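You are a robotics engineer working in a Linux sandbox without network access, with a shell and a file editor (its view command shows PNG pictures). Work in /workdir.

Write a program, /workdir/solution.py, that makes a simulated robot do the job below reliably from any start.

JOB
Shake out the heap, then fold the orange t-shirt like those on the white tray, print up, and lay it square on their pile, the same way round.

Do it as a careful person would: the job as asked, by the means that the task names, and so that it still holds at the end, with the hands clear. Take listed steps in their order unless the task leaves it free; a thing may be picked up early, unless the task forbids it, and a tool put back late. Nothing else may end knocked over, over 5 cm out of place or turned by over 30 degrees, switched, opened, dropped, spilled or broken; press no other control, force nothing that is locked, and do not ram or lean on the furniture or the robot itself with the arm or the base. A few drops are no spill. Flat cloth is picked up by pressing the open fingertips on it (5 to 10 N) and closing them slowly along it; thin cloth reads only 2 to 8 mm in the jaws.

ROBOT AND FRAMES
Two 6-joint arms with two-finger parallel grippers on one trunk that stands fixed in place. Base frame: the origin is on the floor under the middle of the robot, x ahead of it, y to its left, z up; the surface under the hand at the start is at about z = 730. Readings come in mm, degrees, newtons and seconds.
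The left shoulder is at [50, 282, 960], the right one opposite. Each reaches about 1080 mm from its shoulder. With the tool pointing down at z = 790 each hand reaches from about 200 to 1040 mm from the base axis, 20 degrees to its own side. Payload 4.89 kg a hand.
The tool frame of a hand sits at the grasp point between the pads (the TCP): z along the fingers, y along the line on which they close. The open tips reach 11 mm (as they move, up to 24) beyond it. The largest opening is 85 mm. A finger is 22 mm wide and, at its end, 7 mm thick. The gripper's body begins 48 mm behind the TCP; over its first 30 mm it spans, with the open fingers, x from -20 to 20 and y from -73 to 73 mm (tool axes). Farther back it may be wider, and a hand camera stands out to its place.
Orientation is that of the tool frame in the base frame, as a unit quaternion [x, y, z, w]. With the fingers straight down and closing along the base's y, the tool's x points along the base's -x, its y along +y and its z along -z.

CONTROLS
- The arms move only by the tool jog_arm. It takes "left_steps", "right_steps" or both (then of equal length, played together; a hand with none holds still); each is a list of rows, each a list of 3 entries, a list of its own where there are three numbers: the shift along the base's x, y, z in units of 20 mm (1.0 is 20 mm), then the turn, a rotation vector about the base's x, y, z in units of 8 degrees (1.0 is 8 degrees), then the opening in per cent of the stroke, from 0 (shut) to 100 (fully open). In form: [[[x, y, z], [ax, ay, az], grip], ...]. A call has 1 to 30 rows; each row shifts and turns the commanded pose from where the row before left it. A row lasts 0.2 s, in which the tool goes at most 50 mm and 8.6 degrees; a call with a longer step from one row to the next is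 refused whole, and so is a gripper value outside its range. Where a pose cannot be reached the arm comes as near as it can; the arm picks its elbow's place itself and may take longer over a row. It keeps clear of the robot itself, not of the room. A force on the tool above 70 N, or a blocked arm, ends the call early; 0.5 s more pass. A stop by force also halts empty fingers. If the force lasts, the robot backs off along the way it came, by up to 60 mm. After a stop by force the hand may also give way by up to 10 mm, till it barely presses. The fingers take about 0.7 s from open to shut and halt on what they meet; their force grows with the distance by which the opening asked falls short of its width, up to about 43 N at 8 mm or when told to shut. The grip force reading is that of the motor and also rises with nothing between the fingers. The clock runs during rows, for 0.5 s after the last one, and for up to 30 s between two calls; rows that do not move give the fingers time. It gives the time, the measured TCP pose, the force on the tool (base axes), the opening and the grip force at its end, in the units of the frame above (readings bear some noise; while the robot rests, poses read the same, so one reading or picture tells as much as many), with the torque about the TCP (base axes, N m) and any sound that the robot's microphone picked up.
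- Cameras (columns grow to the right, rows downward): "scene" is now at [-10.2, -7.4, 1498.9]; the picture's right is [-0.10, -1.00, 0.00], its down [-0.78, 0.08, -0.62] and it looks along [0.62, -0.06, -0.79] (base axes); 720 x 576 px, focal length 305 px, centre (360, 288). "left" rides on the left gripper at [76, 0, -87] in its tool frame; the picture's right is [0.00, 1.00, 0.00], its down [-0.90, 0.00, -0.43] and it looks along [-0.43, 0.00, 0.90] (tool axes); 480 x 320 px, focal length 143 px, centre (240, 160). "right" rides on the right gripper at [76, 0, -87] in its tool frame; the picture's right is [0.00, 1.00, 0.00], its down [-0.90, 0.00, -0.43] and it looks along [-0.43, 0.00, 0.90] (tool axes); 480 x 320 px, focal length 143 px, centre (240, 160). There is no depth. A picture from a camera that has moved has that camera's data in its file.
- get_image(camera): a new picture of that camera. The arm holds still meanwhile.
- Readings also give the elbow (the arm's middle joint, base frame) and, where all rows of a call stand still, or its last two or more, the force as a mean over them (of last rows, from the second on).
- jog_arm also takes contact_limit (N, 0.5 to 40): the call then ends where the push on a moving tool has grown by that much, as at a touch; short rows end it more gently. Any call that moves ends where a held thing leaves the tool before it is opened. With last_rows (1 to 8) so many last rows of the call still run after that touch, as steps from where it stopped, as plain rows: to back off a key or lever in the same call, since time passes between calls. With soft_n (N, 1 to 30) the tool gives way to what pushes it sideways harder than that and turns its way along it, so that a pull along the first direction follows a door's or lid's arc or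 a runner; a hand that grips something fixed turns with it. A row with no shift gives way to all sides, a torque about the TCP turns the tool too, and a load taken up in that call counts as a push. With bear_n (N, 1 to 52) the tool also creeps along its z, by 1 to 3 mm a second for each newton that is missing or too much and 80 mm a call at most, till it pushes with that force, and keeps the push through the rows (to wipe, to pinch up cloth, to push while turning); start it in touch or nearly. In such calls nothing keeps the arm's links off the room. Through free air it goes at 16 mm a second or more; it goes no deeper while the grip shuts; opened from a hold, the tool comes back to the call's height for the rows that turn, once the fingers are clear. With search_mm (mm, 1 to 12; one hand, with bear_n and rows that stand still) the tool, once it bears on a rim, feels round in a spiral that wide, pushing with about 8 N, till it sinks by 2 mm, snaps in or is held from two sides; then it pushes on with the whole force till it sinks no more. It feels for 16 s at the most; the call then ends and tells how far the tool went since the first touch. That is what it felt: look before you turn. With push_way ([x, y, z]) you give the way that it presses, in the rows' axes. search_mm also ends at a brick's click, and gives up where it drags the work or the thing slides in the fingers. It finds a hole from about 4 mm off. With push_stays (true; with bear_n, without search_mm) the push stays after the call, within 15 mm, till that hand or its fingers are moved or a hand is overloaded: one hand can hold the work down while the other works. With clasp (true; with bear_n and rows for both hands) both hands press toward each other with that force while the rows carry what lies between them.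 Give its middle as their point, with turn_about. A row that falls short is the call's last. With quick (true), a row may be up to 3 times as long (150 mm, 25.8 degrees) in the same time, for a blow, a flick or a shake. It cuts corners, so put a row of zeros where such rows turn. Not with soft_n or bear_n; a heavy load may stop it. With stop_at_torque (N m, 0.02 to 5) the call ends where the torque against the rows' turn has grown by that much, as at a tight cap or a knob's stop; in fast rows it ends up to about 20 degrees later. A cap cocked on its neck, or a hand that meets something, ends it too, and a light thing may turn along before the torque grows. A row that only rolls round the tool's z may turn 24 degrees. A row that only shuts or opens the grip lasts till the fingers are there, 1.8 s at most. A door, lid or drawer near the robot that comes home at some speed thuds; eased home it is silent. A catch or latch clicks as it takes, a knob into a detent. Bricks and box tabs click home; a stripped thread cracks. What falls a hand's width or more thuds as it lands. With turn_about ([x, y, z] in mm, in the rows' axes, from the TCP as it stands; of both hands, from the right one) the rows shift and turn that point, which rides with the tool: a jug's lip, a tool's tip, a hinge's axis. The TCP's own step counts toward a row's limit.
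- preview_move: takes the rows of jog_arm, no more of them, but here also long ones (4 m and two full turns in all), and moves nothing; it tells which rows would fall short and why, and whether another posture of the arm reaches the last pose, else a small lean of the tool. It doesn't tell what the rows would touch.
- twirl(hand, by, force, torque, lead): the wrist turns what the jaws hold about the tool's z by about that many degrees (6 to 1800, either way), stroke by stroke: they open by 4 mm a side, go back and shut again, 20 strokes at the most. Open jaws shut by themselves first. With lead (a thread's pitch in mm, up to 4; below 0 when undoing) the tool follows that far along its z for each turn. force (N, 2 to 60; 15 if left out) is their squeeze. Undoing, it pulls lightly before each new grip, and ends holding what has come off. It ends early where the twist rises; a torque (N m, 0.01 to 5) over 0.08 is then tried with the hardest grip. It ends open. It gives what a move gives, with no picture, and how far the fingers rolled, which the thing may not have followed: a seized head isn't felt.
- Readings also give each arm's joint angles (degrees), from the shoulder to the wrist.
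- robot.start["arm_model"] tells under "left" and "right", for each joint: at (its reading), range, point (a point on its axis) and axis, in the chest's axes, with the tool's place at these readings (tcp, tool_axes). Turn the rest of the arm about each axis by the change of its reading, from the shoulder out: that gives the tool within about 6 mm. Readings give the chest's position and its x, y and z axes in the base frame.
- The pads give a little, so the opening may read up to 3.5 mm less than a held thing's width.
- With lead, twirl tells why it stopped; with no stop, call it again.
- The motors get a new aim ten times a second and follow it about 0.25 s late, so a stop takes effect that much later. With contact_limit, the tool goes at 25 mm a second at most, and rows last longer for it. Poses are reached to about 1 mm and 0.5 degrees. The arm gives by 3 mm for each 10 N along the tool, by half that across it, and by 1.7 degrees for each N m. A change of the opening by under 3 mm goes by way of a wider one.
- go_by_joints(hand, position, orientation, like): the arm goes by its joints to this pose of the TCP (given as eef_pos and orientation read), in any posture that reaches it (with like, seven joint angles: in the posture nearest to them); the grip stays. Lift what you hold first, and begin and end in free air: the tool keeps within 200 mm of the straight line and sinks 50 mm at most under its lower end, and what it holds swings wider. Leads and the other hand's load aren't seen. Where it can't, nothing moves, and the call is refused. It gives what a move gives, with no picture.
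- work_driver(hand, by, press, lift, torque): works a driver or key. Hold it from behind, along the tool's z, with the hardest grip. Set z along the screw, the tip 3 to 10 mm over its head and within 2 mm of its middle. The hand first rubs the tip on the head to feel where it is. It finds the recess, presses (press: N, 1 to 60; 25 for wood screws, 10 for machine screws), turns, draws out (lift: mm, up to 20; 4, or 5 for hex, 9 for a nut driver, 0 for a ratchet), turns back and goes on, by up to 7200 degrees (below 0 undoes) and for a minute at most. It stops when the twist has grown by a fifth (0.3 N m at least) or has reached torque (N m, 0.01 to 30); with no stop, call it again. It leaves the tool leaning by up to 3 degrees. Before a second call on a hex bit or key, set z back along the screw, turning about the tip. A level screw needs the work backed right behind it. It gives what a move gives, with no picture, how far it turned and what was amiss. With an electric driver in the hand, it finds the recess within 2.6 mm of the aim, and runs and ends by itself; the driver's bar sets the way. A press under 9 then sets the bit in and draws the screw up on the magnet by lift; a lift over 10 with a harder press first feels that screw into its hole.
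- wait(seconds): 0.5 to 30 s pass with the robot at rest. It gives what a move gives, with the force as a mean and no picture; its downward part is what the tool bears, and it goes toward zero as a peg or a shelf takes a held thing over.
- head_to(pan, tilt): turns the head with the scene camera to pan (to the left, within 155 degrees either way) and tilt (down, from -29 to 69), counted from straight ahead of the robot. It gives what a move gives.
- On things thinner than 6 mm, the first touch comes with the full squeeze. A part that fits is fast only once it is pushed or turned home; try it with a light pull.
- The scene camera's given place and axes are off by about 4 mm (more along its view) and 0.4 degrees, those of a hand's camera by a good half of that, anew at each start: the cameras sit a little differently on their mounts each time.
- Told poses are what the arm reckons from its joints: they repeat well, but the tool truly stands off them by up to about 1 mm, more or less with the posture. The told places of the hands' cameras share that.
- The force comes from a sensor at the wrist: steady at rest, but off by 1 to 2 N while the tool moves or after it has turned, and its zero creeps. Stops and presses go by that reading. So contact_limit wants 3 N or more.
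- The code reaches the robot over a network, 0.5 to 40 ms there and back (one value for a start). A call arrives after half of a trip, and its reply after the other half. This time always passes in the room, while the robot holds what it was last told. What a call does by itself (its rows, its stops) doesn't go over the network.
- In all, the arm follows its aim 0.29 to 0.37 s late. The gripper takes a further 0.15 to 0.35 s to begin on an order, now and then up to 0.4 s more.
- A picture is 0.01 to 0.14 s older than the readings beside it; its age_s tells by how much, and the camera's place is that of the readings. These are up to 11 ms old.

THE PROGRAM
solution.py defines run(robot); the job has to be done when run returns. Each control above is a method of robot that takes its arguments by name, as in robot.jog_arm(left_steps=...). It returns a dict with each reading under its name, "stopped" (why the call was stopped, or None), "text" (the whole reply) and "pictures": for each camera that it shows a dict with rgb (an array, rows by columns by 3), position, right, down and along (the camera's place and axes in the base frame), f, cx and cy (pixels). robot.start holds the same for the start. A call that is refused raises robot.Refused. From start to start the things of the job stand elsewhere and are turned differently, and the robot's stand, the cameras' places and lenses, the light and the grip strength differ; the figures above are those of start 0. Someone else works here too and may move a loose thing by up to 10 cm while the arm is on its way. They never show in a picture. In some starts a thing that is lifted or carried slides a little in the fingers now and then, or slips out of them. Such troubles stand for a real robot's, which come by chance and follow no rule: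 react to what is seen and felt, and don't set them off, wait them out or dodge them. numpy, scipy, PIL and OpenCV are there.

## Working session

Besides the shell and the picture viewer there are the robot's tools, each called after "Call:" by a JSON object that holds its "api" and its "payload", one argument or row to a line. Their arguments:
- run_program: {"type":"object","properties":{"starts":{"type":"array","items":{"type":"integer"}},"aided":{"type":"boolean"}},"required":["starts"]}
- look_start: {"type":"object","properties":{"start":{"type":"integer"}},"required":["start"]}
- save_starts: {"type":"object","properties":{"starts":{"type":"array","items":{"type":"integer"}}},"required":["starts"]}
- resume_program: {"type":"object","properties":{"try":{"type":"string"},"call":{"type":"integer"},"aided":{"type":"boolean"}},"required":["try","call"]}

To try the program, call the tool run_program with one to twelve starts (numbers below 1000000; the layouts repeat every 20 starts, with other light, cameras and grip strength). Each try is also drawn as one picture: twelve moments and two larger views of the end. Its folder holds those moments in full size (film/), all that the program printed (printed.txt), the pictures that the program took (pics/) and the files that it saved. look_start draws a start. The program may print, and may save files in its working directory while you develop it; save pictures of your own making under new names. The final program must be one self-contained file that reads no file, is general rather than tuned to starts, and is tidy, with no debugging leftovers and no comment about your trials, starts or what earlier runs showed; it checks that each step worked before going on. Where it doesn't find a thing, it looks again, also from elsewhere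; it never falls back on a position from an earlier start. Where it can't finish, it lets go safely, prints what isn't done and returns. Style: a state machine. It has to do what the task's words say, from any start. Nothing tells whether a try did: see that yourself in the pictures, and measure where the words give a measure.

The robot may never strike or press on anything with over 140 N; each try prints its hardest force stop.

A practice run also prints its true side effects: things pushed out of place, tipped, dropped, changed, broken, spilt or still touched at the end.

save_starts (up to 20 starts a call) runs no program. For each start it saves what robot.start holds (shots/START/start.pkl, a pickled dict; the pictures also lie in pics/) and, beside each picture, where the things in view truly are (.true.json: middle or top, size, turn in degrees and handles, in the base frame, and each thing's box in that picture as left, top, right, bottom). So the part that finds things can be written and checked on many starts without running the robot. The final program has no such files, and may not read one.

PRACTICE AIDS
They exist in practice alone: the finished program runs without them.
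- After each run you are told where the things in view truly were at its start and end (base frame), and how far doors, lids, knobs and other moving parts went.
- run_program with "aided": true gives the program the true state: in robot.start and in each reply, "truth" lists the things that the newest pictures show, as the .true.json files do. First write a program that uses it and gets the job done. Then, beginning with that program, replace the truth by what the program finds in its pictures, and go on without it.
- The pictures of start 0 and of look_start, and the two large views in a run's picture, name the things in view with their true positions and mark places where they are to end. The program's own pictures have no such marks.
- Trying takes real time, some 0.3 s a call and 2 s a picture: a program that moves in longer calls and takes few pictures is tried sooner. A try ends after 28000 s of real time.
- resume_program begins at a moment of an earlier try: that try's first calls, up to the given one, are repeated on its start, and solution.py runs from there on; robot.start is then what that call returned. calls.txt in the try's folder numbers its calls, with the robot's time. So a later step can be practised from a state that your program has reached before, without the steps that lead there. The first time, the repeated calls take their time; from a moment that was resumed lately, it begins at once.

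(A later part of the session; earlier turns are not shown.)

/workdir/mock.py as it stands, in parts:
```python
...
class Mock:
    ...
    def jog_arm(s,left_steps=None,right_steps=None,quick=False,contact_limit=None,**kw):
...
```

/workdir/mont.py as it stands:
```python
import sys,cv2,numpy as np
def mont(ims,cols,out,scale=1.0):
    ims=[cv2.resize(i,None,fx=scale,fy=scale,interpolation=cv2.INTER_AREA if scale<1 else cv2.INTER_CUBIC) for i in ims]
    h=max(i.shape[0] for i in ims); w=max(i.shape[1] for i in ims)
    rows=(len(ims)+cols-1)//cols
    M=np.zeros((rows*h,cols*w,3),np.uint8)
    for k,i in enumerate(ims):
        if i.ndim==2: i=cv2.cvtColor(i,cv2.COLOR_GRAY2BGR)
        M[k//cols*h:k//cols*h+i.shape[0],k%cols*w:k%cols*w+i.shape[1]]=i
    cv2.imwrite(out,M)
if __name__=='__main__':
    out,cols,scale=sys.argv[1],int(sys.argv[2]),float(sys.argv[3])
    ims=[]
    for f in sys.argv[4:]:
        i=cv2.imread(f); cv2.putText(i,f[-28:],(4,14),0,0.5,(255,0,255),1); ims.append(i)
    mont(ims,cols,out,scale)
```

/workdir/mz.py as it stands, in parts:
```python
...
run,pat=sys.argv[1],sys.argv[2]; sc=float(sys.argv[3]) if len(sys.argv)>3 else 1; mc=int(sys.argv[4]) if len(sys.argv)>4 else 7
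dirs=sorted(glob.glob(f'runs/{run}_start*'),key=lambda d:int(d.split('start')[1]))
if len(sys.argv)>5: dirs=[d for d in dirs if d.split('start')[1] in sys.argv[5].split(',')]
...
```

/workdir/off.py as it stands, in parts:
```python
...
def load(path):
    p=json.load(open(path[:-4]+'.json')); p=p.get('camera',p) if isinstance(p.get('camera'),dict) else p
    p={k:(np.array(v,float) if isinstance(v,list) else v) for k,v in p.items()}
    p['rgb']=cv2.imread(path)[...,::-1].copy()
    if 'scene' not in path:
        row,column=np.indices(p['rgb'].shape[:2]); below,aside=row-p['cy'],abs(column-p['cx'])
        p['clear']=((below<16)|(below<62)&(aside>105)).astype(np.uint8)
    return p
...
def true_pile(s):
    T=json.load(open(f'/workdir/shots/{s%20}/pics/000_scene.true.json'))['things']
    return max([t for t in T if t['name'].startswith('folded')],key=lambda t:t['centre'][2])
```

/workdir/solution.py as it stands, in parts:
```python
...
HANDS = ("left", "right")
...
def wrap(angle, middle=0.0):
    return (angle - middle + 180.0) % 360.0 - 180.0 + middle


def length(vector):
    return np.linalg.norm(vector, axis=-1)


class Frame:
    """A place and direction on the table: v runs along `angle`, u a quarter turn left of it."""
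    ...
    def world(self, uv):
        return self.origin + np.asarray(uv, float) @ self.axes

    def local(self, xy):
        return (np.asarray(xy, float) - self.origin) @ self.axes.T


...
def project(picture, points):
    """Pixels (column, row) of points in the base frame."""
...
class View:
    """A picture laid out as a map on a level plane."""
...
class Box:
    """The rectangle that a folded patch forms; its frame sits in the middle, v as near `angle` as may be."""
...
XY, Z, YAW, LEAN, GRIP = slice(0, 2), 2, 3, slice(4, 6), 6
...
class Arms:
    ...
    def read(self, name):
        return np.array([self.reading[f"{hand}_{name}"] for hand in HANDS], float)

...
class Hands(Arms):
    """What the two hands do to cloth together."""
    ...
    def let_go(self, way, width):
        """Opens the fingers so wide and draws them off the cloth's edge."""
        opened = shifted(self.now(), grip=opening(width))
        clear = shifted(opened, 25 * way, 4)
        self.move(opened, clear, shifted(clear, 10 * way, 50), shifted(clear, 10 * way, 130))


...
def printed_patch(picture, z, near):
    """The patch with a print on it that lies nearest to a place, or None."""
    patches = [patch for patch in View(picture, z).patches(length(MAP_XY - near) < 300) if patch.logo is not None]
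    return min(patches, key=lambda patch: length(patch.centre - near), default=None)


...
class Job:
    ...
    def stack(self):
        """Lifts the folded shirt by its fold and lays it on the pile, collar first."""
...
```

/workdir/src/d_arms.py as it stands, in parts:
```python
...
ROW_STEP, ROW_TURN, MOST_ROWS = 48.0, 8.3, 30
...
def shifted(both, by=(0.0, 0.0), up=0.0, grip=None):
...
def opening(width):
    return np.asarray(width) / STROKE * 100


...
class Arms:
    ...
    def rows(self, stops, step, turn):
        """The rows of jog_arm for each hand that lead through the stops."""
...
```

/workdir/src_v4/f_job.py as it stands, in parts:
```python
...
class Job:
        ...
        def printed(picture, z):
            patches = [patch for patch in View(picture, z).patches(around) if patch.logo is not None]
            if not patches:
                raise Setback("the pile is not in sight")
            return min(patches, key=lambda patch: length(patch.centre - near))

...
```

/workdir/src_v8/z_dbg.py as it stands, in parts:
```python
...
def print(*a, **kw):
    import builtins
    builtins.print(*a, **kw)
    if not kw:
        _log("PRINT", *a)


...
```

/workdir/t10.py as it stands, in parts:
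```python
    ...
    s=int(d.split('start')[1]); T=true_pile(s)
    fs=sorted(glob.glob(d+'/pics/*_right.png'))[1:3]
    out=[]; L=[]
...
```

```bash
cd /workdir && cat runs/006_start4/printed.txt | tail -5 | cut -c1-300; grep -n -B14 -m1 "cannot go on" runs/006_start4/log.txt | cut -c1-260; cat src/z_dbg.py
```

```text
shake_out: a move was stopped: stopped in row 1: the simulation cannot go on; the commanded pose is now the measured one
14-00:21:55 t=10.2 #8 INSPECT 4/0 ov 0.19 fol 0.19 hem 0.00 0.00 A 34 logo 0 shake_out [754.1, -8.3] 214.2
15-00:21:55 t=10.2 #8 STATE shake_out
16-00:21:59 t=13.6 #9   jog 13 {}  ([487.9, 69.9, 923.4], 85.2, [1.4, 0.7, 0.3]) ([692.4, -10.0, 923.7], 85.2, [-5.5, -0.5, -0.5]) 
17-00:22:00 t=13.6 #10   pic left {'own_corners': [[493.0, 25.0, 732.0], [569.0, 43.0, 731.0], [591.0, -78.0, 731.0], [513.0, 93.0, 733.0]], 'neck': [665.0, -33.0, 731.0], 'lies_open': 0.17, 'top_z': 858.0}
18-00:22:01 t=13.6 #11   pic right {'own_corners': [[493.0, 25.0, 732.0], [569.0, 43.0, 731.0], [591.0, -78.0, 731.0], [513.0, 93.0, 733.0]], 'neck': [665.0, -33.0, 731.0], 'lies_open': 0.17, 'top_z': 858.0}
19-00:22:01 t=13.6 #11 CORNERS [[469.5, 85.9], [711.9, -26.7]] [[0.9, 3.8], [-44.3, -18.3]]
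20-00:22:22 t=15.7 #12   jog 4 {}  ([489.2, 74.0, 779.0], 42.4, [2.1, 1.3, -0.8]) ([649.1, -29.9, 778.6], 41.5, [-5.6, -0.4, -0.4]) 
21-00:24:52 t=20.7 #13   jog 15 {'bear_n': 7.0}  ([490.3, 73.7, 759.3], 7.9, [2.8, 2.8, 7.1]) ([649.8, -30.1, 759.6], 4.0, [-4.5, -1.6, 6.1]) 
22-00:25:27 t=21.5 #14   jog 1 {}  ([489.4, 74.0, 765.6], 7.6, [2.2, 1.7, -0.7]) ([648.7, -30.0, 766.1], 4.0, [-5.3, -0.4, -0.8]) 
23-00:27:12 t=24.8 #15   jog 13 {}  ([500.5, 295.6, 1297.4], 7.6, [4.8, 3.2, -3.6]) ([499.6, 103.8, 1297.2], 3.6, [-3.7, -0.4, -0.8]) 
24-00:28:05 t=27.6 #16   jog 4 {'contact_limit': 4.0} stopped in row 2 (left hand): the force on the tool changed by as much as was asked; the commanded pose now lies on the row's line, as far along as the tool got ([499.7, 340.4, 1298.4], 7.6, [0.1, -1.7, 0.6
25-00:28:46 t=29.9 #17   jog 5 {'quick': True}  ([499.4, 334.9, 1298.0], 7.6, [0.0, -0.8, -0.1]) ([499.9, 65.3, 1298.5], 3.6, [-0.1, 1.3, -0.9]) 
26-00:28:48 t=29.9 #18   pic scene {'own_corners': [[494.0, 350.0, 1041.0], [510.0, 97.0, 1002.0], [493.0, 39.0, 1202.0], [502.0, 327.0, 1254.0]], 'neck': [515.0, 81.0, 1230.0], 'lies_open': 0.13, 'top_z': 1294.0}
27-00:30:48 t=35.2 #19   jog 23 {}  ([340.9, 333.8, 764.8], 7.6, [1.4, -0.6, 4.3]) ([341.4, 65.4, 766.2], 3.1, [2.5, 1.2, 8.6]) 
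28:00:32:11 t=36.9 #20   jog 6 {} stopped in row 1: the simulation cannot go on; the commanded pose is now the measured one ([-541.2, 940.0, 1362.0], 43.2, [-7955591990.4, -57210269656.4, 712139670536.3]) ([-486.3, 831.1, 1363.9], 44.4, [946358372.3, -53805935


# ===================================================================== DEBUG LAYER (experiments)
import time as _time, traceback as _tb, pickle as _pickle
_IDS = {0: (575.4, 250.4, 551.6), 1: (535.1, 167.4, 649.7), 2: (547.3, 291.9, 573.8), 3: (654.6, 252.3, 657.7), 4: (624.2, 257.5, 620.3), 5: (604.2, 350.9, 541.9), 6: (582.7, 263.8, 586.9), 7: (625.7, 137.7, 586.6), 8: (614.4, 205.0, 695.7), 9: (630.0, 274.1, 583.4), 10: (631.2, 235.5, 521.0), 11: (633.8, 233.9, 516.8), 12: (637.1, 347.1, 529.4), 13: (621.3, 324.5, 663.6), 14: (571.7, 223.4, 543.6), 15: (641.9, 219.6, 549.9), 16: (648.8, 264.4, 531.5), 17: (510.4, 231.4, 713.5), 18: (526.3, 192.6, 604.6), 19: (550.5, 290.3, 623.7), 40: (594.9, 237.6, 614.4), 41: (645.4, 328.5, 662.5), 42: (619.2, 240.7, 619.3), 43: (647.9, 188.9, 638.3), 44: (615.0, 312.1, 684.2), 45: (507.9, 236.9, 653.4), 46: (516.5, 217.4, 683.8), 47: (520.9, 207.5, 643.2), 48: (578.5, 237.5, 624.2), 49: (535.3, 259.4, 604.8), 50: (651.3, 362.7, 634.5), 51: (544.4, 248.8, 630.7), 52: (638.5, 317.2, 697.9), 53: (583.3, 231.8, 584.8), 54: (629.3, 339.9, 516.3), 55: (600.1, 211.8, 649.4), 56: (609.1, 322.3, 563.0), 57: (618.1, 307.9, 697.8), 58: (693.6, 338.2, 562.8), 59: (572.0, 214.5, 633.6), 60: (655.2, 228.1, 524.3), 61: (554.8, 234.2, 645.8), 62: (664.0, 291.9, 562.0), 63: (579.8, 214.9, 613.2), 64: (489.3, 273.9, 534.4), 65: (588.8, 316.9, 669.0), 66: (567.9, 272.0, 535.2), 67: (695.7, 251.0, 642.1), 68: (620.6, 292.1, 589.9), 69: (622.5, 231.0, 586.0), 70: (696.6, 354.7, 561.1), 71: (568.0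, 221.0, 494.8), 72: (657.8, 345.8, 532.7), 73: (675.9, 295.5, 615.1), 74: (580.7, 285.4, 630.3), 75: (600.0, 283.4, 520.7), 76: (509.6, 234.7, 587.0), 77: (536.6, 284.4, 634.4), 78: (632.0, 242.6, 606.7), 79: (542.6, 296.7, 534.9)}
_D = {"n": 0, "clock": 0.0, "truth": None, "pic": None, "calls": 0}


def _log(*a):
    with open("log.txt", "a") as f:
        print(_time.strftime("%X"), "t=%.1f #%d" % (_D["clock"], _D["calls"]), *a, file=f)


def _r(x):
    return np.round(np.asarray(x, float), 1).tolist()


def _draw(name, view, centre, half=(300, 330), lines=(), dots=(), text="", scale=1.0):
    im = np.ascontiguousarray(np.clip(view.rgb, 0, 255).astype(np.uint8)[..., ::-1])
    im = cv2.resize(im, None, fx=scale, fy=scale, interpolation=cv2.INTER_CUBIC)
    px = lambda p: np.round((to_cell(p) + 0.5) * scale - 0.5).astype(np.int32)
    for l, c in lines:
        cv2.polylines(im, [px(l)], True, c, 1)
    for d, c in dots:
        cv2.circle(im, tuple(px(d).tolist()), 3, c, -1)
    c = px(centre); h = (np.array(half) / CELL * scale).astype(int)
    im = cv2.getRectSubPix(im, (2 * int(h[1]), 2 * int(h[0])), (float(c[0]), float(c[1])))[::-1, ::-1].copy()
    for k, t in enumerate(text.split("\n")):
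        cv2.putText(im, t, (3, 12 + 13 * k), 0, 0.42, (255, 0, 0), 1)
    _D["n"] += 1
    cv2.imwrite("d%02d_%s.png" % (_D["n"], name), im)


def _snap(job, name, cams=("scene",)):
    for cam in cams:
        p = job.robot.get_image(camera=cam)["pictures"][cam]
        _D["n"] += 1
        cv2.imwrite("d%02d_%s_%s.png" % (_D["n"], name, cam), np.ascontiguousarray(p["rgb"][..., ::-1]))


class _Stop(Exception):
    pass


class _Spy:
    def __init__(self, robot):
        self._r, self.start, self.Refused = robot, robot.start, robot.Refused

    def __getattr__(self, name):
        def call(**kw):
            out = getattr(self._r, name)(**kw)
            _D["calls"] += 1
            _D["clock"] = out.get("clock", _D["clock"])
            if name == "get_image":
                _D["pic"] = out["pictures"][kw["camera"]]
                T = [x for x in (out.get("truth") or []) if "club" in x["name"]]
                _D["truth"] = T[0] if T else None
                _log("  pic", kw["camera"], T and {k: T[0].get(k) for k in ("own_corners", "neck", "lies_open", "top_z", "centre", "corners")})
            elif name == "jog_arm":
                _log("  jog", len(kw["left_steps"]), {k: v for k, v in kw.items() if "steps" not in k}, out["stopped"] or "",
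                     *[(out[h + "_eef_pos"], out[h + "_opening"], out[h + "_wrist_force"]) for h in HANDS],
                     "TEXT " + out["text"].replace("\n", " | ") if out["stopped"] or "reach" in out.get("text", "") or "short" in out.get("text", "") else "")
            elif name == "preview_move":
                _log("  preview", out["text"][:200].replace("\n", " | "))
            return out
        return call


def _after(cls, name, hook):
    inner = getattr(cls, name)

    def outer(self, *a, **kw):
        out = inner(self, *a, **kw)
        hook(self, out, *a)
        return out
    outer.__name__ = name
    setattr(cls, name, outer)


def _before(cls, name, hook):
    inner = getattr(cls, name)

    def outer(self, *a, **kw):
        hook(self, *a)
        return inner(self, *a, **kw)
    outer.__name__ = name
    setattr(cls, name, outer)


def _gaps(fit):
    g = {n: [int(fit.gap(n, sd)) for sd in (1, -1)] for n in PARTS}
    return f"co{g['collar']} sl{g['sleeve']}\nfl{g['flank']} cr{g['corner']} h{g['hem']}".replace(", ", ",")


def _inspected(job, out):
    fit = job.shirt
    if fit is None:
        return
    text = "%d/%d ov %.2f A %d logo %d t%d\n%s\n%s %s" % (_D["id"], len(job.spreads), fit.overlap, fit.patch.area / 1000, fit.patch.logo is not None, job.tilt,
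        _gaps(fit), out.__name__, job.hold.kind if out.__name__ == "shake_out" else "")
    _log("INSPECT", text.replace("\n", " "), _r(fit.frame.origin), round(fit.frame.angle, 1))
    dots = []
    if _D["truth"] and _D["truth"].get("own_corners"):
        dots += [(np.array(k[:2]), (255, 255, 255) if i < 2 else (0, 0, 0)) for i, k in enumerate(_D["truth"]["own_corners"])]
    lines = [(fit.frame.world(SHAPE), (255, 255, 0))] if fit.overlap > 0.66 else []
    if out.__name__ == "shake_out":
        lines.append((job.hold.corners, (255, 0, 255)))
        dots.append((job.hold.corners[0], (255, 0, 0)))
    _draw("inspect", View(_D["pic"]), fit.patch.middle + (25, 0), (325, 330), lines, dots, text, 0.9)


def _measured(job, box, z, turn):
    text = "%d size %s out %.0f fill %.2f" % (_D["id"], _r(box.size), box.stick_out, box.fill)
    if box.logo is not None:
        text += "\nlogo %s from collar %.0f" % (_r(box.logo), box.logo[1] + box.size[1] / 2 - job.place.pile.logo[1] - job.place.pile.size[1] / 2)
    _log("FOLDED", text.replace("\n", " "), _r(box.frame.origin), round(box.frame.angle, 1), "aim", _r(job.size), "in fit", _r(job.shirt.frame.local(box.corners)))
    _draw("folded", View(_D["pic"], z), box.frame.origin, (200, 270) if not turn else (200, 200), [(box.corners, (255, 255, 0))], (), text, 1.6)


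def _piled(place, out, near):
    _D["top"] = out
    _log("PILE", out and (_r(out[0].frame.origin), round(out[0].frame.angle, 1), _r(out[0].size), round(out[1], 1), "out %.0f" % out[0].stick_out, _r(out[0].logo)))


def _checked(job, out):
    pile, text = job.place.pile, "%d %s" % (_D["id"], out.__name__)
    if _D["top"]:
        top, z = _D["top"]
        L = pile.frame.local(top.patch.outline)
        text += " dz %.0f logo %s\nover %s %s out %.0f" % (z - job.place.pile_z, _r(pile.frame.local(top.patch.logo) - (0, pile.logo[1])), _r(-L.min(0) - pile.size / 2), _r(L.max(0) - pile.size / 2), top.stick_out)
    _log("CHECK", text.replace("\n", " "), "TRUE", _D["truth"] and (_r(pile.frame.local(np.array(_D["truth"]["corners"])[:, :2])), _r(pile.frame.local(_D["truth"]["neck"][:2])), _D["truth"]["top_z"]))
    _draw("final", View(_D["pic"], job.place.pile_z + 12), pile.frame.origin, (190, 200), [(pile.corners, (255, 255, 0))], (), text, 2.0)
    if out.__name__ == "finish":
        _profile(job, "profile", pile.frame, job.place.pile_z)


def _profile(job, name, frame, z):
    both = PARKED.copy()
    both[0, XY], both[0, Z], both[0, YAW], both[0, LEAN] = frame.origin + (0, 235), z + 15, -90, (0, -35)
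    both[1, XY] = (450, -560)
    job.hands.move(shifted(both, up=np.array([200, 0])), both)
    _snap(job, name, ("left",))
    job.hands.move(shifted(both, up=np.array([200, 0])))


def _state(name):
    def hook(job):
        _log("STATE", name)
        if _D["clock"] > _D.get("cap", 1e9) and name in ("shake_out", "unfold") or _D["clock"] > _D.get("cap", 1e9) + 130 and name == "survey":
            raise _Stop()
    return hook


_after(Job, "inspect", _inspected)
_after(Job, "folded_box", _measured)
_after(Job, "check", _checked)
_after(Workplace, "measure_pile", _piled)
_after(Workplace, "pile_shift", lambda place, out: _log("SHIFT", _r(out)))
_after(Workplace, "find_corners", lambda place, out, hold: _log("CORNERS", _r(hold.corners), _r(out - hold.corners)))
_after(Hands, "shake", lambda hands, out, *a: _log("STRETCH", round(out)))
_before(Job, "recover", lambda job: _snap(job, "recover"))
for _n in ("survey", "inspect", "shake_out", "smooth_hem", "smooth_shoulders", "fold_side", "fold_half", "stack", "check", "unfold", "recover", "release", "finish"):
    _before(Job, _n, _state(_n))
_run = run


def print(*a, **kw):
    import builtins
    builtins.print(*a, **kw)
    if not kw:
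        _log("PRINT", *a)


def run(robot):
    _D["id"] = min(_IDS, key=lambda s: length(np.subtract(_IDS[s], [*robot.start["left_eef_pos"][:2], robot.start["right_eef_pos"][0]])))
    _variant(_D["id"])
    try:
        _run(_Spy(robot))
    except _Stop:
        _log("CAPPED")
    except Exception:
        _log(_tb.format_exc())
        print(_tb.format_exc()[-600:])
    _log("END")
```

```bash
cd /workdir && cat > xr.sh <<'EOS'
#!/bin/sh
# xr.sh file : final source with another run()
cd /workdir; cat src/[a-f]_*.py > solution.py; cat "$1" >> solution.py; python3 -m py_compile solution.py
EOS
chmod +x xr.sh; cat > xp/r1.py <<'EOF'


def show(rd):
    print(rd["stopped"], *[(h, rd[h + "_eef_pos"], rd[h + "_opening"], rd[h + "_gripper_force"], rd[h + "_wrist_force"], rd[h + "_wrist_torque"], rd[h + "_joint angles"]) for h in HANDS], flush=True)


def run(robot):
    h = Hands(robot)
    h.grips = np.zeros(2)
    show(robot.start)
    now = h.now()
    print(now.round(1).tolist())
    way = -now[0, LEAN] / length(now[0, LEAN])
    try:
        h.let_go(way, 22)
    except Setback as e:
        print(e)
    show(h.reading)
EOF
./xr.sh xp/r1.py
```

```text
(no output)
```

Call:
{"api": "resume_program", "payload": {
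  "try": "025_start110",
  "call": 112
}}

```text
start 110: the program ran to its end; ended at 196 s after 1 calls; force stops 0; side effects: the physics blew up; club shirt is still touched; picture: runs/026_start110/film.png
truly, at the start (base frame, mm): orange club t-shirt middle [574.0, 20.0, 765.0], its own corners (two of the hem, then the upper outer ends) [[493.0, 25.0, 732.0], [569.0, 43.0, 731.0], [591.0, -78.0, 731.0], [513.0, 93.0, 733.0]], the middle of its top edge [665.0, -33.0, 731.0], 17% lying open; folded orange t-shirt middle [398.0, -358.0, 786.0], turned -107.0 degrees; folded orange t-shirt middle [399.0, -371.0, 765.0], turned -105.0 degrees; folded orange t-shirt middle [406.0, -364.0, 744.0], turned -108.0 degrees; white shirt tray middle [402.0, -362.0, 735.0], turned -107.0 degrees
None ('left', [529.3, 328.6, 771.2], 3.6, 14.9, [1.2, 0.7, 1.6], [0.09, 0.06, 0.12], [-9.4, 36.3, 0.0, 99.8, 96.7, 82.3, -80.8]) ('right', [576.0, -23.0, 767.2], 3.1, 38.6, [0.9, 2.3, -3.5], [-0.42, 0.5, 0.09], [24.8, 57.9, 0.0, 57.7, 75.6, 87.7, -87.3])
[[515.5, 323.2, 753.6, -68.6, -37.3, -14.6, 0.0], [562.2, -28.4, 749.6, 111.4, -37.3, -14.6, 0.0]]
a move was stopped: stopped in row 1: the simulation cannot go on; the commanded pose is now the measured one
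stopped in row 1: the simulation cannot go on; the commanded pose is now the measured one ('left', [535.4, 330.9, 773.5], 8.4, 0.2, [-31994.4, 10559.3, 30191.5], [15.84, 39.71, -21.41], [-9.4, 36.9, 0.0, 98.5, 95.9, 82.3, -80.9]) ('right', [545.9, -42.2, 957.1], 0.0, 0.1, [-8147321.7, -54436283.3, -35789303.8], [10680087542.03, -5907911327.21, 407564771.64], [25.5, 50.3, 0.0, 49.8, 27.7, 89.8, -87.8])
```

```bash
cd /workdir && cat > xp/r0.py <<'EOF'


def show(rd):
    print(rd["clock"], (rd["stopped"] or "")[:50], *[(h[0], rd[h + "_eef_pos"], rd[h + "_opening"], rd[h + "_gripper_force"], rd[h + "_wrist_force"]) for h in HANDS], flush=True)


def row(robot, l, r, n=1, shift=(0, 0, 0)):
    mk = lambda g: [[[s / 20 for s in shift], [0, 0, 0], g / 0.85]] * n
    rd = robot.jog_arm(left_steps=mk(l), right_steps=mk(r))
    show(rd)
    return rd
EOF
cat xp/r0.py > xp/r2.py; cat >> xp/r2.py <<'EOF'


def run(robot):
    show(robot.start)
    row(robot, 0, 0, 3)
    row(robot, 22, 0)
    row(robot, 22, 22)
EOF
./xr.sh xp/r2.py
```

```text
(no output)
```

Call:
{"api": "resume_program", "payload": {
  "try": "025_start110",
  "call": 112
}}

```text
start 110: the program ran to its end; ended at 199 s after 3 calls; force stops 0; side effects: club shirt is still touched; picture: runs/027_start110/film.png
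truly, at the start (base frame, mm): orange club t-shirt middle [574.0, 20.0, 765.0], its own corners (two of the hem, then the upper outer ends) [[493.0, 25.0, 732.0], [569.0, 43.0, 731.0], [591.0, -78.0, 731.0], [513.0, 93.0, 733.0]], the middle of its top edge [665.0, -33.0, 731.0], 17% lying open; folded orange t-shirt middle [398.0, -358.0, 786.0], turned -107.0 degrees; folded orange t-shirt middle [399.0, -371.0, 765.0], turned -105.0 degrees; folded orange t-shirt middle [406.0, -364.0, 744.0], turned -108.0 degrees; white shirt tray middle [402.0, -362.0, 735.0], turned -107.0 degrees
truly, at the end (base frame, mm): orange club t-shirt middle [558.0, 214.0, 738.0], its own corners (two of the hem, then the upper outer ends) [[716.0, 3.0, 761.0], [554.0, -34.0, 751.0], [529.0, 330.0, 765.0], [500.0, 308.0, 744.0]], the middle of its top edge [485.0, 419.0, 732.0], 54% lying open; folded orange t-shirt middle [406.0, -364.0, 744.0], turned -108.0 degrees; folded orange t-shirt middle [398.0, -358.0, 786.0], turned -107.0 degrees; white shirt tray middle [402.0, -362.0, 735.0], turned -107.0 degrees; folded orange t-shirt middle [399.0, -371.0, 765.0], turned -105.0 degrees
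194.7  ('l', [529.3, 328.6, 771.2], 3.6, 14.9, [1.2, 0.7, 1.6]) ('r', [576.0, -23.0, 767.2], 3.1, 38.6, [0.9, 2.3, -3.5])
195.9  ('l', [529.1, 328.4, 771.3], 3.6, 14.5, [1.2, 1.2, 1.9]) ('r', [576.8, -23.1, 767.5], 3.1, 39.0, [0.8, 2.0, -3.8])
197.3  ('l', [529.1, 328.4, 771.3], 21.6, 0.0, [1.6, 1.5, 0.8]) ('r', [576.8, -23.1, 767.5], 3.1, 38.7, [1.0, 2.5, -3.9])
198.5  ('l', [529.1, 328.4, 771.3], 21.6, 0.0, [1.5, 1.1, 1.1]) ('r', [576.8, -23.1, 767.5], 22.1, 0.2, [0.9, 2.1, -3.7])
```

```bash
cd /workdir && cat > mk.sh <<'EOS'
#!/bin/sh
# mk.sh 'python statements'
cd /workdir; cat xp/r0.py > xp/r2.py; printf '\n\ndef run(robot):\n    %s\n' "$1" >> xp/r2.py; ./xr.sh xp/r2.py; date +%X
EOS
chmod +x mk.sh; ./mk.sh 'row(robot, 22, 22)'
```

```text
12:13:39
```

Call:
{"api": "resume_program", "payload": {
  "try": "025_start110",
  "call": 112
}}

```text
start 110: the program ran to its end; ended at 196 s after 1 calls; force stops 0; side effects: club shirt is still touched; picture: runs/028_start110/film.png
truly, at the start (base frame, mm): orange club t-shirt middle [574.0, 20.0, 765.0], its own corners (two of the hem, then the upper outer ends) [[493.0, 25.0, 732.0], [569.0, 43.0, 731.0], [591.0, -78.0, 731.0], [513.0, 93.0, 733.0]], the middle of its top edge [665.0, -33.0, 731.0], 17% lying open; folded orange t-shirt middle [398.0, -358.0, 786.0], turned -107.0 degrees; folded orange t-shirt middle [399.0, -371.0, 765.0], turned -105.0 degrees; folded orange t-shirt middle [406.0, -364.0, 744.0], turned -108.0 degrees; white shirt tray middle [402.0, -362.0, 735.0], turned -107.0 degrees
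truly, at the end (base frame, mm): orange club t-shirt middle [558.0, 214.0, 738.0], its own corners (two of the hem, then the upper outer ends) [[716.0, 3.0, 761.0], [553.0, -34.0, 751.0], [529.0, 330.0, 766.0], [500.0, 308.0, 744.0]], the middle of its top edge [485.0, 419.0, 732.0], 54% lying open; folded orange t-shirt middle [406.0, -364.0, 744.0], turned -108.0 degrees; folded orange t-shirt middle [398.0, -358.0, 786.0], turned -107.0 degrees; white shirt tray middle [402.0, -362.0, 735.0], turned -107.0 degrees; folded orange t-shirt middle [399.0, -371.0, 765.0], turned -105.0 degrees
195.9  ('l', [529.1, 328.4, 771.4], 21.6, 0.1, [1.2, 1.1, 2.0]) ('r', [576.0, -23.0, 767.4], 22.1, 0.0, [0.8, 1.9, -3.8])
```

```bash
cd /workdir && ./mk.sh 'row(robot, 0, 0, 3); row(robot, 22, 22)'
```

```text
12:15:30
```

Call:
{"api": "resume_program", "payload": {
  "try": "025_start110",
  "call": 112
}}

```text
start 110: the program ran to its end; ended at 197 s after 2 calls; force stops 0; side effects: club shirt is still touched; picture: runs/029_start110/film.png
truly, at the start (base frame, mm): orange club t-shirt middle [574.0, 20.0, 765.0], its own corners (two of the hem, then the upper outer ends) [[493.0, 25.0, 732.0], [569.0, 43.0, 731.0], [591.0, -78.0, 731.0], [513.0, 93.0, 733.0]], the middle of its top edge [665.0, -33.0, 731.0], 17% lying open; folded orange t-shirt middle [398.0, -358.0, 786.0], turned -107.0 degrees; folded orange t-shirt middle [399.0, -371.0, 765.0], turned -105.0 degrees; folded orange t-shirt middle [406.0, -364.0, 744.0], turned -108.0 degrees; white shirt tray middle [402.0, -362.0, 735.0], turned -107.0 degrees
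truly, at the end (base frame, mm): orange club t-shirt middle [559.0, 214.0, 738.0], its own corners (two of the hem, then the upper outer ends) [[716.0, 3.0, 761.0], [554.0, -34.0, 751.0], [529.0, 330.0, 766.0], [500.0, 308.0, 744.0]], the middle of its top edge [485.0, 419.0, 732.0], 54% lying open; folded orange t-shirt middle [406.0, -364.0, 744.0], turned -108.0 degrees; folded orange t-shirt middle [398.0, -358.0, 786.0], turned -107.0 degrees; white shirt tray middle [402.0, -362.0, 735.0], turned -107.0 degrees; folded orange t-shirt middle [399.0, -371.0, 765.0], turned -105.0 degrees
195.9  ('l', [529.1, 328.4, 771.3], 3.6, 14.5, [1.2, 1.2, 1.9]) ('r', [576.8, -23.1, 767.5], 3.1, 39.0, [0.8, 2.0, -3.8])
197.3  ('l', [529.1, 328.4, 771.3], 21.6, 0.0, [1.5, 1.5, 0.8]) ('r', [576.8, -23.1, 767.5], 22.1, 0.1, [1.0, 2.3, -4.1])
```

```bash
cd /workdir && ./mk.sh 'row(robot, 0, 22); row(robot, 22, 22)'
```

```text
12:17:34
```

Call:
{"api": "resume_program", "payload": {
  "try": "025_start110",
  "call": 112
}}

```text
start 110: the program ran to its end; ended at 197 s after 2 calls; force stops 0; side effects: club shirt is still touched; picture: runs/030_start110/film.png
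truly, at the start (base frame, mm): orange club t-shirt middle [574.0, 20.0, 765.0], its own corners (two of the hem, then the upper outer ends) [[493.0, 25.0, 732.0], [569.0, 43.0, 731.0], [591.0, -78.0, 731.0], [513.0, 93.0, 733.0]], the middle of its top edge [665.0, -33.0, 731.0], 17% lying open; folded orange t-shirt middle [398.0, -358.0, 786.0], turned -107.0 degrees; folded orange t-shirt middle [399.0, -371.0, 765.0], turned -105.0 degrees; folded orange t-shirt middle [406.0, -364.0, 744.0], turned -108.0 degrees; white shirt tray middle [402.0, -362.0, 735.0], turned -107.0 degrees
truly, at the end (base frame, mm): orange club t-shirt middle [558.0, 214.0, 738.0], its own corners (two of the hem, then the upper outer ends) [[716.0, 3.0, 761.0], [553.0, -34.0, 751.0], [529.0, 330.0, 766.0], [500.0, 308.0, 744.0]], the middle of its top edge [485.0, 419.0, 732.0], 54% lying open; folded orange t-shirt middle [406.0, -364.0, 744.0], turned -108.0 degrees; folded orange t-shirt middle [398.0, -358.0, 786.0], turned -107.0 degrees; white shirt tray middle [402.0, -362.0, 735.0], turned -107.0 degrees; folded orange t-shirt middle [399.0, -371.0, 765.0], turned -105.0 degrees
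195.9  ('l', [529.0, 328.4, 771.3], 3.6, 14.5, [1.2, 1.1, 1.9]) ('r', [576.0, -23.0, 767.4], 22.1, 0.0, [0.9, 1.9, -3.8])
197.1  ('l', [529.1, 328.4, 771.4], 21.6, 0.1, [1.2, 1.5, 1.2]) ('r', [576.1, -23.0, 767.4], 22.1, 0.0, [0.8, 2.3, -4.1])
```

```bash
cd /workdir && cat xp/r0.py > xp/r2.py; cat >> xp/r2.py <<'EOF'


def plan(robot, width=22):
    h = Hands(robot)
    h.grips = np.zeros(2)
    now = h.now()
    way = -now[0, LEAN] / length(now[0, LEAN])
    opened = shifted(now, grip=opening(width))
    clear = shifted(opened, 25 * way, 4)
    return h.rows([opened, clear, shifted(clear, 10 * way, 50), shifted(clear, 10 * way, 130)], ROW_STEP, ROW_TURN)
EOF
cp xp/r2.py xp/r0.py; ./mk.sh 'l, r = plan(robot); print(l, r); show(robot.jog_arm(left_steps=l[:1], right_steps=r[:1])); show(robot.jog_arm(left_steps=l[1:], right_steps=r[1:]))'
```

```text
12:20:17
```

Call:
{"api": "resume_program", "payload": {
  "try": "025_start110",
  "call": 112
}}

```text
start 110: the program ran to its end; ended at 197 s after 2 calls; force stops 0; side effects: the physics blew up; club shirt is still touched; picture: runs/031_start110/film.png
truly, at the start (base frame, mm): orange club t-shirt middle [574.0, 20.0, 765.0], its own corners (two of the hem, then the upper outer ends) [[493.0, 25.0, 732.0], [569.0, 43.0, 731.0], [591.0, -78.0, 731.0], [513.0, 93.0, 733.0]], the middle of its top edge [665.0, -33.0, 731.0], 17% lying open; folded orange t-shirt middle [398.0, -358.0, 786.0], turned -107.0 degrees; folded orange t-shirt middle [399.0, -371.0, 765.0], turned -105.0 degrees; folded orange t-shirt middle [406.0, -364.0, 744.0], turned -108.0 degrees; white shirt tray middle [402.0, -362.0, 735.0], turned -107.0 degrees
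[[[0.0, 0.0, 0.0], [0.0, 0.0, 0.0], 25.9], [[1.1636, 0.4566, 0.2], [-0.0, -0.0, -0.0], 25.9], [[0.2327, 0.0913, 1.25], [0.0, 0.0, 0.0], 25.9], [[0.2327, 0.0913, 1.25], [0.0, 0.0, 0.0], 25.9], [[0.0, 0.0, 2.0], [0.0, 0.0, 0.0], 25.9], [[0.0, 0.0, 2.0], [0.0, 0.0, 0.0], 25.9]] [[[0.0, 0.0, 0.0], [0.0, 0.0, 0.0], 25.9], [[1.1636, 0.4566, 0.2], [0.0, 0.0, 0.0], 25.9], [[0.2327, 0.0913, 1.25], [0.0, 0.0, 0.0], 25.9], [[0.2327, 0.0913, 1.25], [0.0, 0.0, 0.0], 25.9], [[0.0, 0.0, 2.0], [0.0, 0.0, 0.0], 25.9], [[0.0, 0.0, 2.0], [0.0, 0.0, 0.0], 25.9]]
196.1  ('l', [528.9, 328.4, 771.2], 21.6, 0.1, [1.4, 1.1, 1.8]) ('r', [576.7, -22.9, 767.7], 22.1, 0.1, [0.8, 2.3, -4.0])
196.6 stopped in row 1: the simulation cannot go on; the ('l', [540.4, 332.8, 775.6], 8.8, 0.1, [-7.0, -0.6, -2.9]) ('r', [588.4, -18.5, 771.0], 0.0, 0.1, [714934.2, 273227.5, -104738.6])
```

```bash
cd /workdir && ./mk.sh 'l, r = plan(robot, 23); show(robot.jog_arm(left_steps=l, right_steps=r))'
```

```text
12:22:49
```

Call:
{"api": "resume_program", "payload": {
  "try": "025_start110",
  "call": 112
}}

```text
start 110: the program ran to its end; ended at 197 s after 1 calls; force stops 0; side effects: none; picture: runs/032_start110/film.png
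truly, at the start (base frame, mm): orange club t-shirt middle [574.0, 20.0, 765.0], its own corners (two of the hem, then the upper outer ends) [[493.0, 25.0, 732.0], [569.0, 43.0, 731.0], [591.0, -78.0, 731.0], [513.0, 93.0, 733.0]], the middle of its top edge [665.0, -33.0, 731.0], 17% lying open; folded orange t-shirt middle [398.0, -358.0, 786.0], turned -107.0 degrees; folded orange t-shirt middle [399.0, -371.0, 765.0], turned -105.0 degrees; folded orange t-shirt middle [406.0, -364.0, 744.0], turned -108.0 degrees; white shirt tray middle [402.0, -362.0, 735.0], turned -107.0 degrees
truly, at the end (base frame, mm): orange club t-shirt middle [559.0, 214.0, 737.0], its own corners (two of the hem, then the upper outer ends) [[716.0, 3.0, 761.0], [595.0, -30.0, 753.0], [545.0, 334.0, 752.0], [501.0, 308.0, 744.0]], the middle of its top edge [485.0, 419.0, 732.0], 54% lying open; folded orange t-shirt middle [398.0, -358.0, 786.0], turned -107.0 degrees; folded orange t-shirt middle [399.0, -371.0, 765.0], turned -105.0 degrees; folded orange t-shirt middle [406.0, -364.0, 744.0], turned -108.0 degrees; white shirt tray middle [402.0, -362.0, 735.0], turned -107.0 degrees
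197.1  ('l', [561.7, 340.5, 905.3], 22.8, 0.2, [1.8, 1.4, 1.2]) ('r', [609.4, -10.3, 901.6], 23.2, 0.1, [0.6, 2.5, -4.5])
```

```bash
cd /workdir && cat >> xp/r0.py <<'EOF'


def go(robot, width, way_steps, step=48.0):
    h = Hands(robot)
    h.grips = np.zeros(2)
    now = h.now()
    way = -now[0, LEAN] / length(now[0, LEAN])
    opened = shifted(now, grip=opening(width))
    l, r = h.rows([opened] + [shifted(opened, a * way, u) for a, u in way_steps], step, ROW_TURN)
    show(robot.jog_arm(left_steps=l, right_steps=r))
EOF
./mk.sh 'go(robot, 22, [(25, 4), (30, 25)], 6.0)'
```

```text
12:25:07
```

Call:
{"api": "resume_program", "payload": {
  "try": "025_start110",
  "call": 112
}}

```text
start 110: the program ran to its end; ended at 198 s after 1 calls; force stops 0; side effects: none; picture: runs/033_start110/film.png
truly, at the start (base frame, mm): orange club t-shirt middle [574.0, 20.0, 765.0], its own corners (two of the hem, then the upper outer ends) [[493.0, 25.0, 732.0], [569.0, 43.0, 731.0], [591.0, -78.0, 731.0], [513.0, 93.0, 733.0]], the middle of its top edge [665.0, -33.0, 731.0], 17% lying open; folded orange t-shirt middle [398.0, -358.0, 786.0], turned -107.0 degrees; folded orange t-shirt middle [399.0, -371.0, 765.0], turned -105.0 degrees; folded orange t-shirt middle [406.0, -364.0, 744.0], turned -108.0 degrees; white shirt tray middle [402.0, -362.0, 735.0], turned -107.0 degrees
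truly, at the end (base frame, mm): orange club t-shirt middle [559.0, 214.0, 737.0], its own corners (two of the hem, then the upper outer ends) [[716.0, 3.0, 761.0], [594.0, -31.0, 753.0], [546.0, 333.0, 751.0], [501.0, 308.0, 744.0]], the middle of its top edge [485.0, 419.0, 732.0], 54% lying open; folded orange t-shirt middle [398.0, -358.0, 786.0], turned -107.0 degrees; folded orange t-shirt middle [406.0, -364.0, 744.0], turned -108.0 degrees; white shirt tray middle [402.0, -362.0, 735.0], turned -107.0 degrees; folded orange t-shirt middle [399.0, -371.0, 765.0], turned -105.0 degrees
197.9  ('l', [557.5, 339.3, 796.2], 21.6, 0.1, [1.6, 0.7, 1.1]) ('r', [605.1, -12.2, 791.8], 22.1, 0.1, [0.7, 2.2, -3.8])
```

```bash
cd /workdir && ./mk.sh 'go(robot, 21, [(25, 4), (35, 50)])'
```

```text
12:27:15
```

Call:
{"api": "resume_program", "payload": {
  "try": "025_start110",
  "call": 112
}}

```text
start 110: the program ran to its end; ended at 197 s after 1 calls; force stops 0; side effects: none; picture: runs/034_start110/film.png
truly, at the start (base frame, mm): orange club t-shirt middle [574.0, 20.0, 765.0], its own corners (two of the hem, then the upper outer ends) [[493.0, 25.0, 732.0], [569.0, 43.0, 731.0], [591.0, -78.0, 731.0], [513.0, 93.0, 733.0]], the middle of its top edge [665.0, -33.0, 731.0], 17% lying open; folded orange t-shirt middle [398.0, -358.0, 786.0], turned -107.0 degrees; folded orange t-shirt middle [399.0, -371.0, 765.0], turned -105.0 degrees; folded orange t-shirt middle [406.0, -364.0, 744.0], turned -108.0 degrees; white shirt tray middle [402.0, -362.0, 735.0], turned -107.0 degrees
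truly, at the end (base frame, mm): orange club t-shirt middle [559.0, 214.0, 737.0], its own corners (two of the hem, then the upper outer ends) [[716.0, 3.0, 761.0], [595.0, -31.0, 752.0], [545.0, 334.0, 751.0], [500.0, 308.0, 744.0]], the middle of its top edge [485.0, 419.0, 732.0], 54% lying open; folded orange t-shirt middle [398.0, -358.0, 786.0], turned -107.0 degrees; folded orange t-shirt middle [406.0, -364.0, 744.0], turned -108.0 degrees; folded orange t-shirt middle [399.0, -371.0, 765.0], turned -105.0 degrees; white shirt tray middle [402.0, -362.0, 735.0], turned -107.0 degrees
196.7  ('l', [561.8, 340.6, 821.8], 20.8, 0.2, [1.0, 1.1, 1.2]) ('r', [609.0, -10.4, 817.2], 21.1, 0.1, [0.5, 2.2, -4.1])
```

```bash
cd /workdir && ./mk.sh 'go(robot, 22, [(24, 6), (35, 50)])'
```

```text
12:28:48
```

Call:
{"api": "resume_program", "payload": {
  "try": "025_start110",
  "call": 112
}}

```text
start 110: the program ran to its end; ended at 197 s after 1 calls; force stops 0; side effects: none; picture: runs/035_start110/film.png
truly, at the start (base frame, mm): orange club t-shirt middle [574.0, 20.0, 765.0], its own corners (two of the hem, then the upper outer ends) [[493.0, 25.0, 732.0], [569.0, 43.0, 731.0], [591.0, -78.0, 731.0], [513.0, 93.0, 733.0]], the middle of its top edge [665.0, -33.0, 731.0], 17% lying open; folded orange t-shirt middle [398.0, -358.0, 786.0], turned -107.0 degrees; folded orange t-shirt middle [399.0, -371.0, 765.0], turned -105.0 degrees; folded orange t-shirt middle [406.0, -364.0, 744.0], turned -108.0 degrees; white shirt tray middle [402.0, -362.0, 735.0], turned -107.0 degrees
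truly, at the end (base frame, mm): orange club t-shirt middle [559.0, 214.0, 738.0], its own corners (two of the hem, then the upper outer ends) [[716.0, 3.0, 761.0], [595.0, -31.0, 753.0], [546.0, 333.0, 751.0], [500.0, 308.0, 744.0]], the middle of its top edge [485.0, 419.0, 732.0], 54% lying open; folded orange t-shirt middle [398.0, -358.0, 786.0], turned -107.0 degrees; folded orange t-shirt middle [406.0, -364.0, 744.0], turned -108.0 degrees; folded orange t-shirt middle [399.0, -371.0, 765.0], turned -105.0 degrees; white shirt tray middle [402.0, -362.0, 735.0], turned -107.0 degrees
196.7  ('l', [561.7, 340.6, 822.1], 21.6, 0.2, [1.0, 1.2, 1.2]) ('r', [609.2, -10.3, 817.3], 22.1, 0.1, [0.8, 2.2, -3.9])
```

```bash
cd /workdir && ./mk.sh 'go(robot, 22.3, [(25, 4), (35, 50)])'
```

```text
12:30:40
```

Call:
{"api": "resume_program", "payload": {
  "try": "025_start110",
  "call": 112
}}

```text
start 110: the program ran to its end; ended at 197 s after 1 calls; force stops 0; side effects: none; picture: runs/036_start110/film.png
truly, at the start (base frame, mm): orange club t-shirt middle [574.0, 20.0, 765.0], its own corners (two of the hem, then the upper outer ends) [[493.0, 25.0, 732.0], [569.0, 43.0, 731.0], [591.0, -78.0, 731.0], [513.0, 93.0, 733.0]], the middle of its top edge [665.0, -33.0, 731.0], 17% lying open; folded orange t-shirt middle [398.0, -358.0, 786.0], turned -107.0 degrees; folded orange t-shirt middle [399.0, -371.0, 765.0], turned -105.0 degrees; folded orange t-shirt middle [406.0, -364.0, 744.0], turned -108.0 degrees; white shirt tray middle [402.0, -362.0, 735.0], turned -107.0 degrees
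truly, at the end (base frame, mm): orange club t-shirt middle [559.0, 214.0, 737.0], its own corners (two of the hem, then the upper outer ends) [[716.0, 3.0, 761.0], [595.0, -31.0, 753.0], [548.0, 336.0, 751.0], [501.0, 308.0, 744.0]], the middle of its top edge [485.0, 419.0, 732.0], 54% lying open; folded orange t-shirt middle [398.0, -358.0, 786.0], turned -107.0 degrees; folded orange t-shirt middle [406.0, -364.0, 744.0], turned -108.0 degrees; folded orange t-shirt middle [399.0, -371.0, 765.0], turned -105.0 degrees; white shirt tray middle [402.0, -362.0, 735.0], turned -107.0 degrees
196.7  ('l', [561.5, 340.7, 822.0], 22.8, 0.2, [0.9, 1.3, 1.2]) ('r', [609.1, -10.6, 817.8], 22.1, 0.1, [0.8, 2.3, -3.9])
```

```bash
cd /workdir && cp final_v8.py solution.py && cat > fin.py <<'EOF'
"""fin.py RUN: last top view of each try with the true pile outline"""
import sys
from off import *
run=sys.argv[1]; ims=[]
for d in sorted(glob.glob(f'runs/{run}_start*'),key=lambda d:int(d.split('start')[1])):
    s=int(d.split('start')[1])
    if len(sys.argv)>2 and str(s) not in sys.argv[2].split(','): continue
    if 'Done' not in open(d+'/printed.txt').read(): print(s,'not done'); continue
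    f=sorted(glob.glob(d+'/pics/*_right.png')+glob.glob(d+'/pics/*_left.png'),key=lambda f:int(f.split('/')[-1].split('_')[0]))[-1]
    t=true_pile(s); fr=Frame(t['centre'][:2],t.get('turn',t.get('turned',t.get('yaw_deg',0)))-90) if True else None
    pic=load(f); z=812; patch=printed_patch(pic,z,fr.origin); L=fr.local(patch.outline); box=Box(patch,fr.angle)
    text='%d size %d x %d turn %.1f out %d\nu %d..%d v %d..%d logo %d %d'%(s,*box.size,wrap(box.frame.angle-fr.angle),box.stick_out,L[:,0].min(),L[:,0].max(),L[:,1].min(),L[:,1].max(),*fr.local(patch.logo))
    print(text.replace('\n',' '))
    v=View(pic,z); uv=np.stack(np.meshgrid(np.arange(-165,165,.85),np.arange(-185,175,.85)),-1)*[-1,1]
    P=np.dstack([fr.world(uv),np.full(uv.shape[:2],z)]); px=project(pic,P).astype(np.float32)
    im=cv2.remap(pic['rgb'],px,None,cv2.INTER_CUBIC)[...,::-1].copy(); im=np.clip(im*(150/np.median(im[...,2])),0,255).astype(np.uint8)
    q=lambda a:np.round((np.array(a)*[-1,1]+(165,185))/.85).astype(np.int32)
    for g,c in ((0,(255,255,0)),(25,(255,0,0))): cv2.polylines(im,[q(np.array([[-1,-1],[1,-1],[1,1],[-1,1]])*(107.5+g,122+g))],True,c,1)
    for k,l in enumerate(text.split('\n')): cv2.putText(im,l,(3,12+13*k),0,0.42,(0,0,0),1)
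    ims.append(im)
mont(ims,4,'v/a.png',1.0)
EOF
python3 -c "
from off import *
print(true_pile(0))"
```

```text
{'name': 'folded orange t-shirt', 'centre': [419.0, -359.0, 786.0], 'size': [215.0, 244.0, 21.0], 'yaw': -120.0, 'tilt': 0, 'foot_top_z': [775.0, 796.0], 'box': [427, 278, 512, 360]}
```

```bash
cd /workdir && sed -i "s/t.get('turn',t.get('turned',t.get('yaw_deg',0)))-90) if True else None/t['yaw']-90)/" fin.py && python3 fin.py 025
```

```text
100 size 217 x 236 turn 1.0 out 7 u -113..115 v -117..126 logo 4 37
101 size 211 x 245 turn 2.0 out 6 u -116..105 v -122..132 logo -14 25
102 size 212 x 250 turn -1.0 out 8 u -105..119 v -126..131 logo 6 31
103 size 210 x 250 turn 1.0 out 7 u -105..115 v -121..135 logo 1 36
104 size 209 x 244 turn 2.0 out 8 u -112..110 v -124..126 logo 4 28
105 size 204 x 243 turn 0.0 out 4 u -100..110 v -116..131 logo 3 34
106 size 212 x 254 turn -0.5 out 5 u -111..109 v -118..139 logo -7 32
107 size 213 x 238 turn -1.5 out 6 u -104..122 v -130..114 logo 5 21
108 size 214 x 239 turn 2.0 out 4 u -113..110 v -120..127 logo 1 42
109 size 211 x 248 turn 1.5 out 10 u -109..117 v -128..127 logo 2 20
110 not done
111 size 211 x 238 turn 1.0 out 10 u -121..107 v -120..123 logo -3 32
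```

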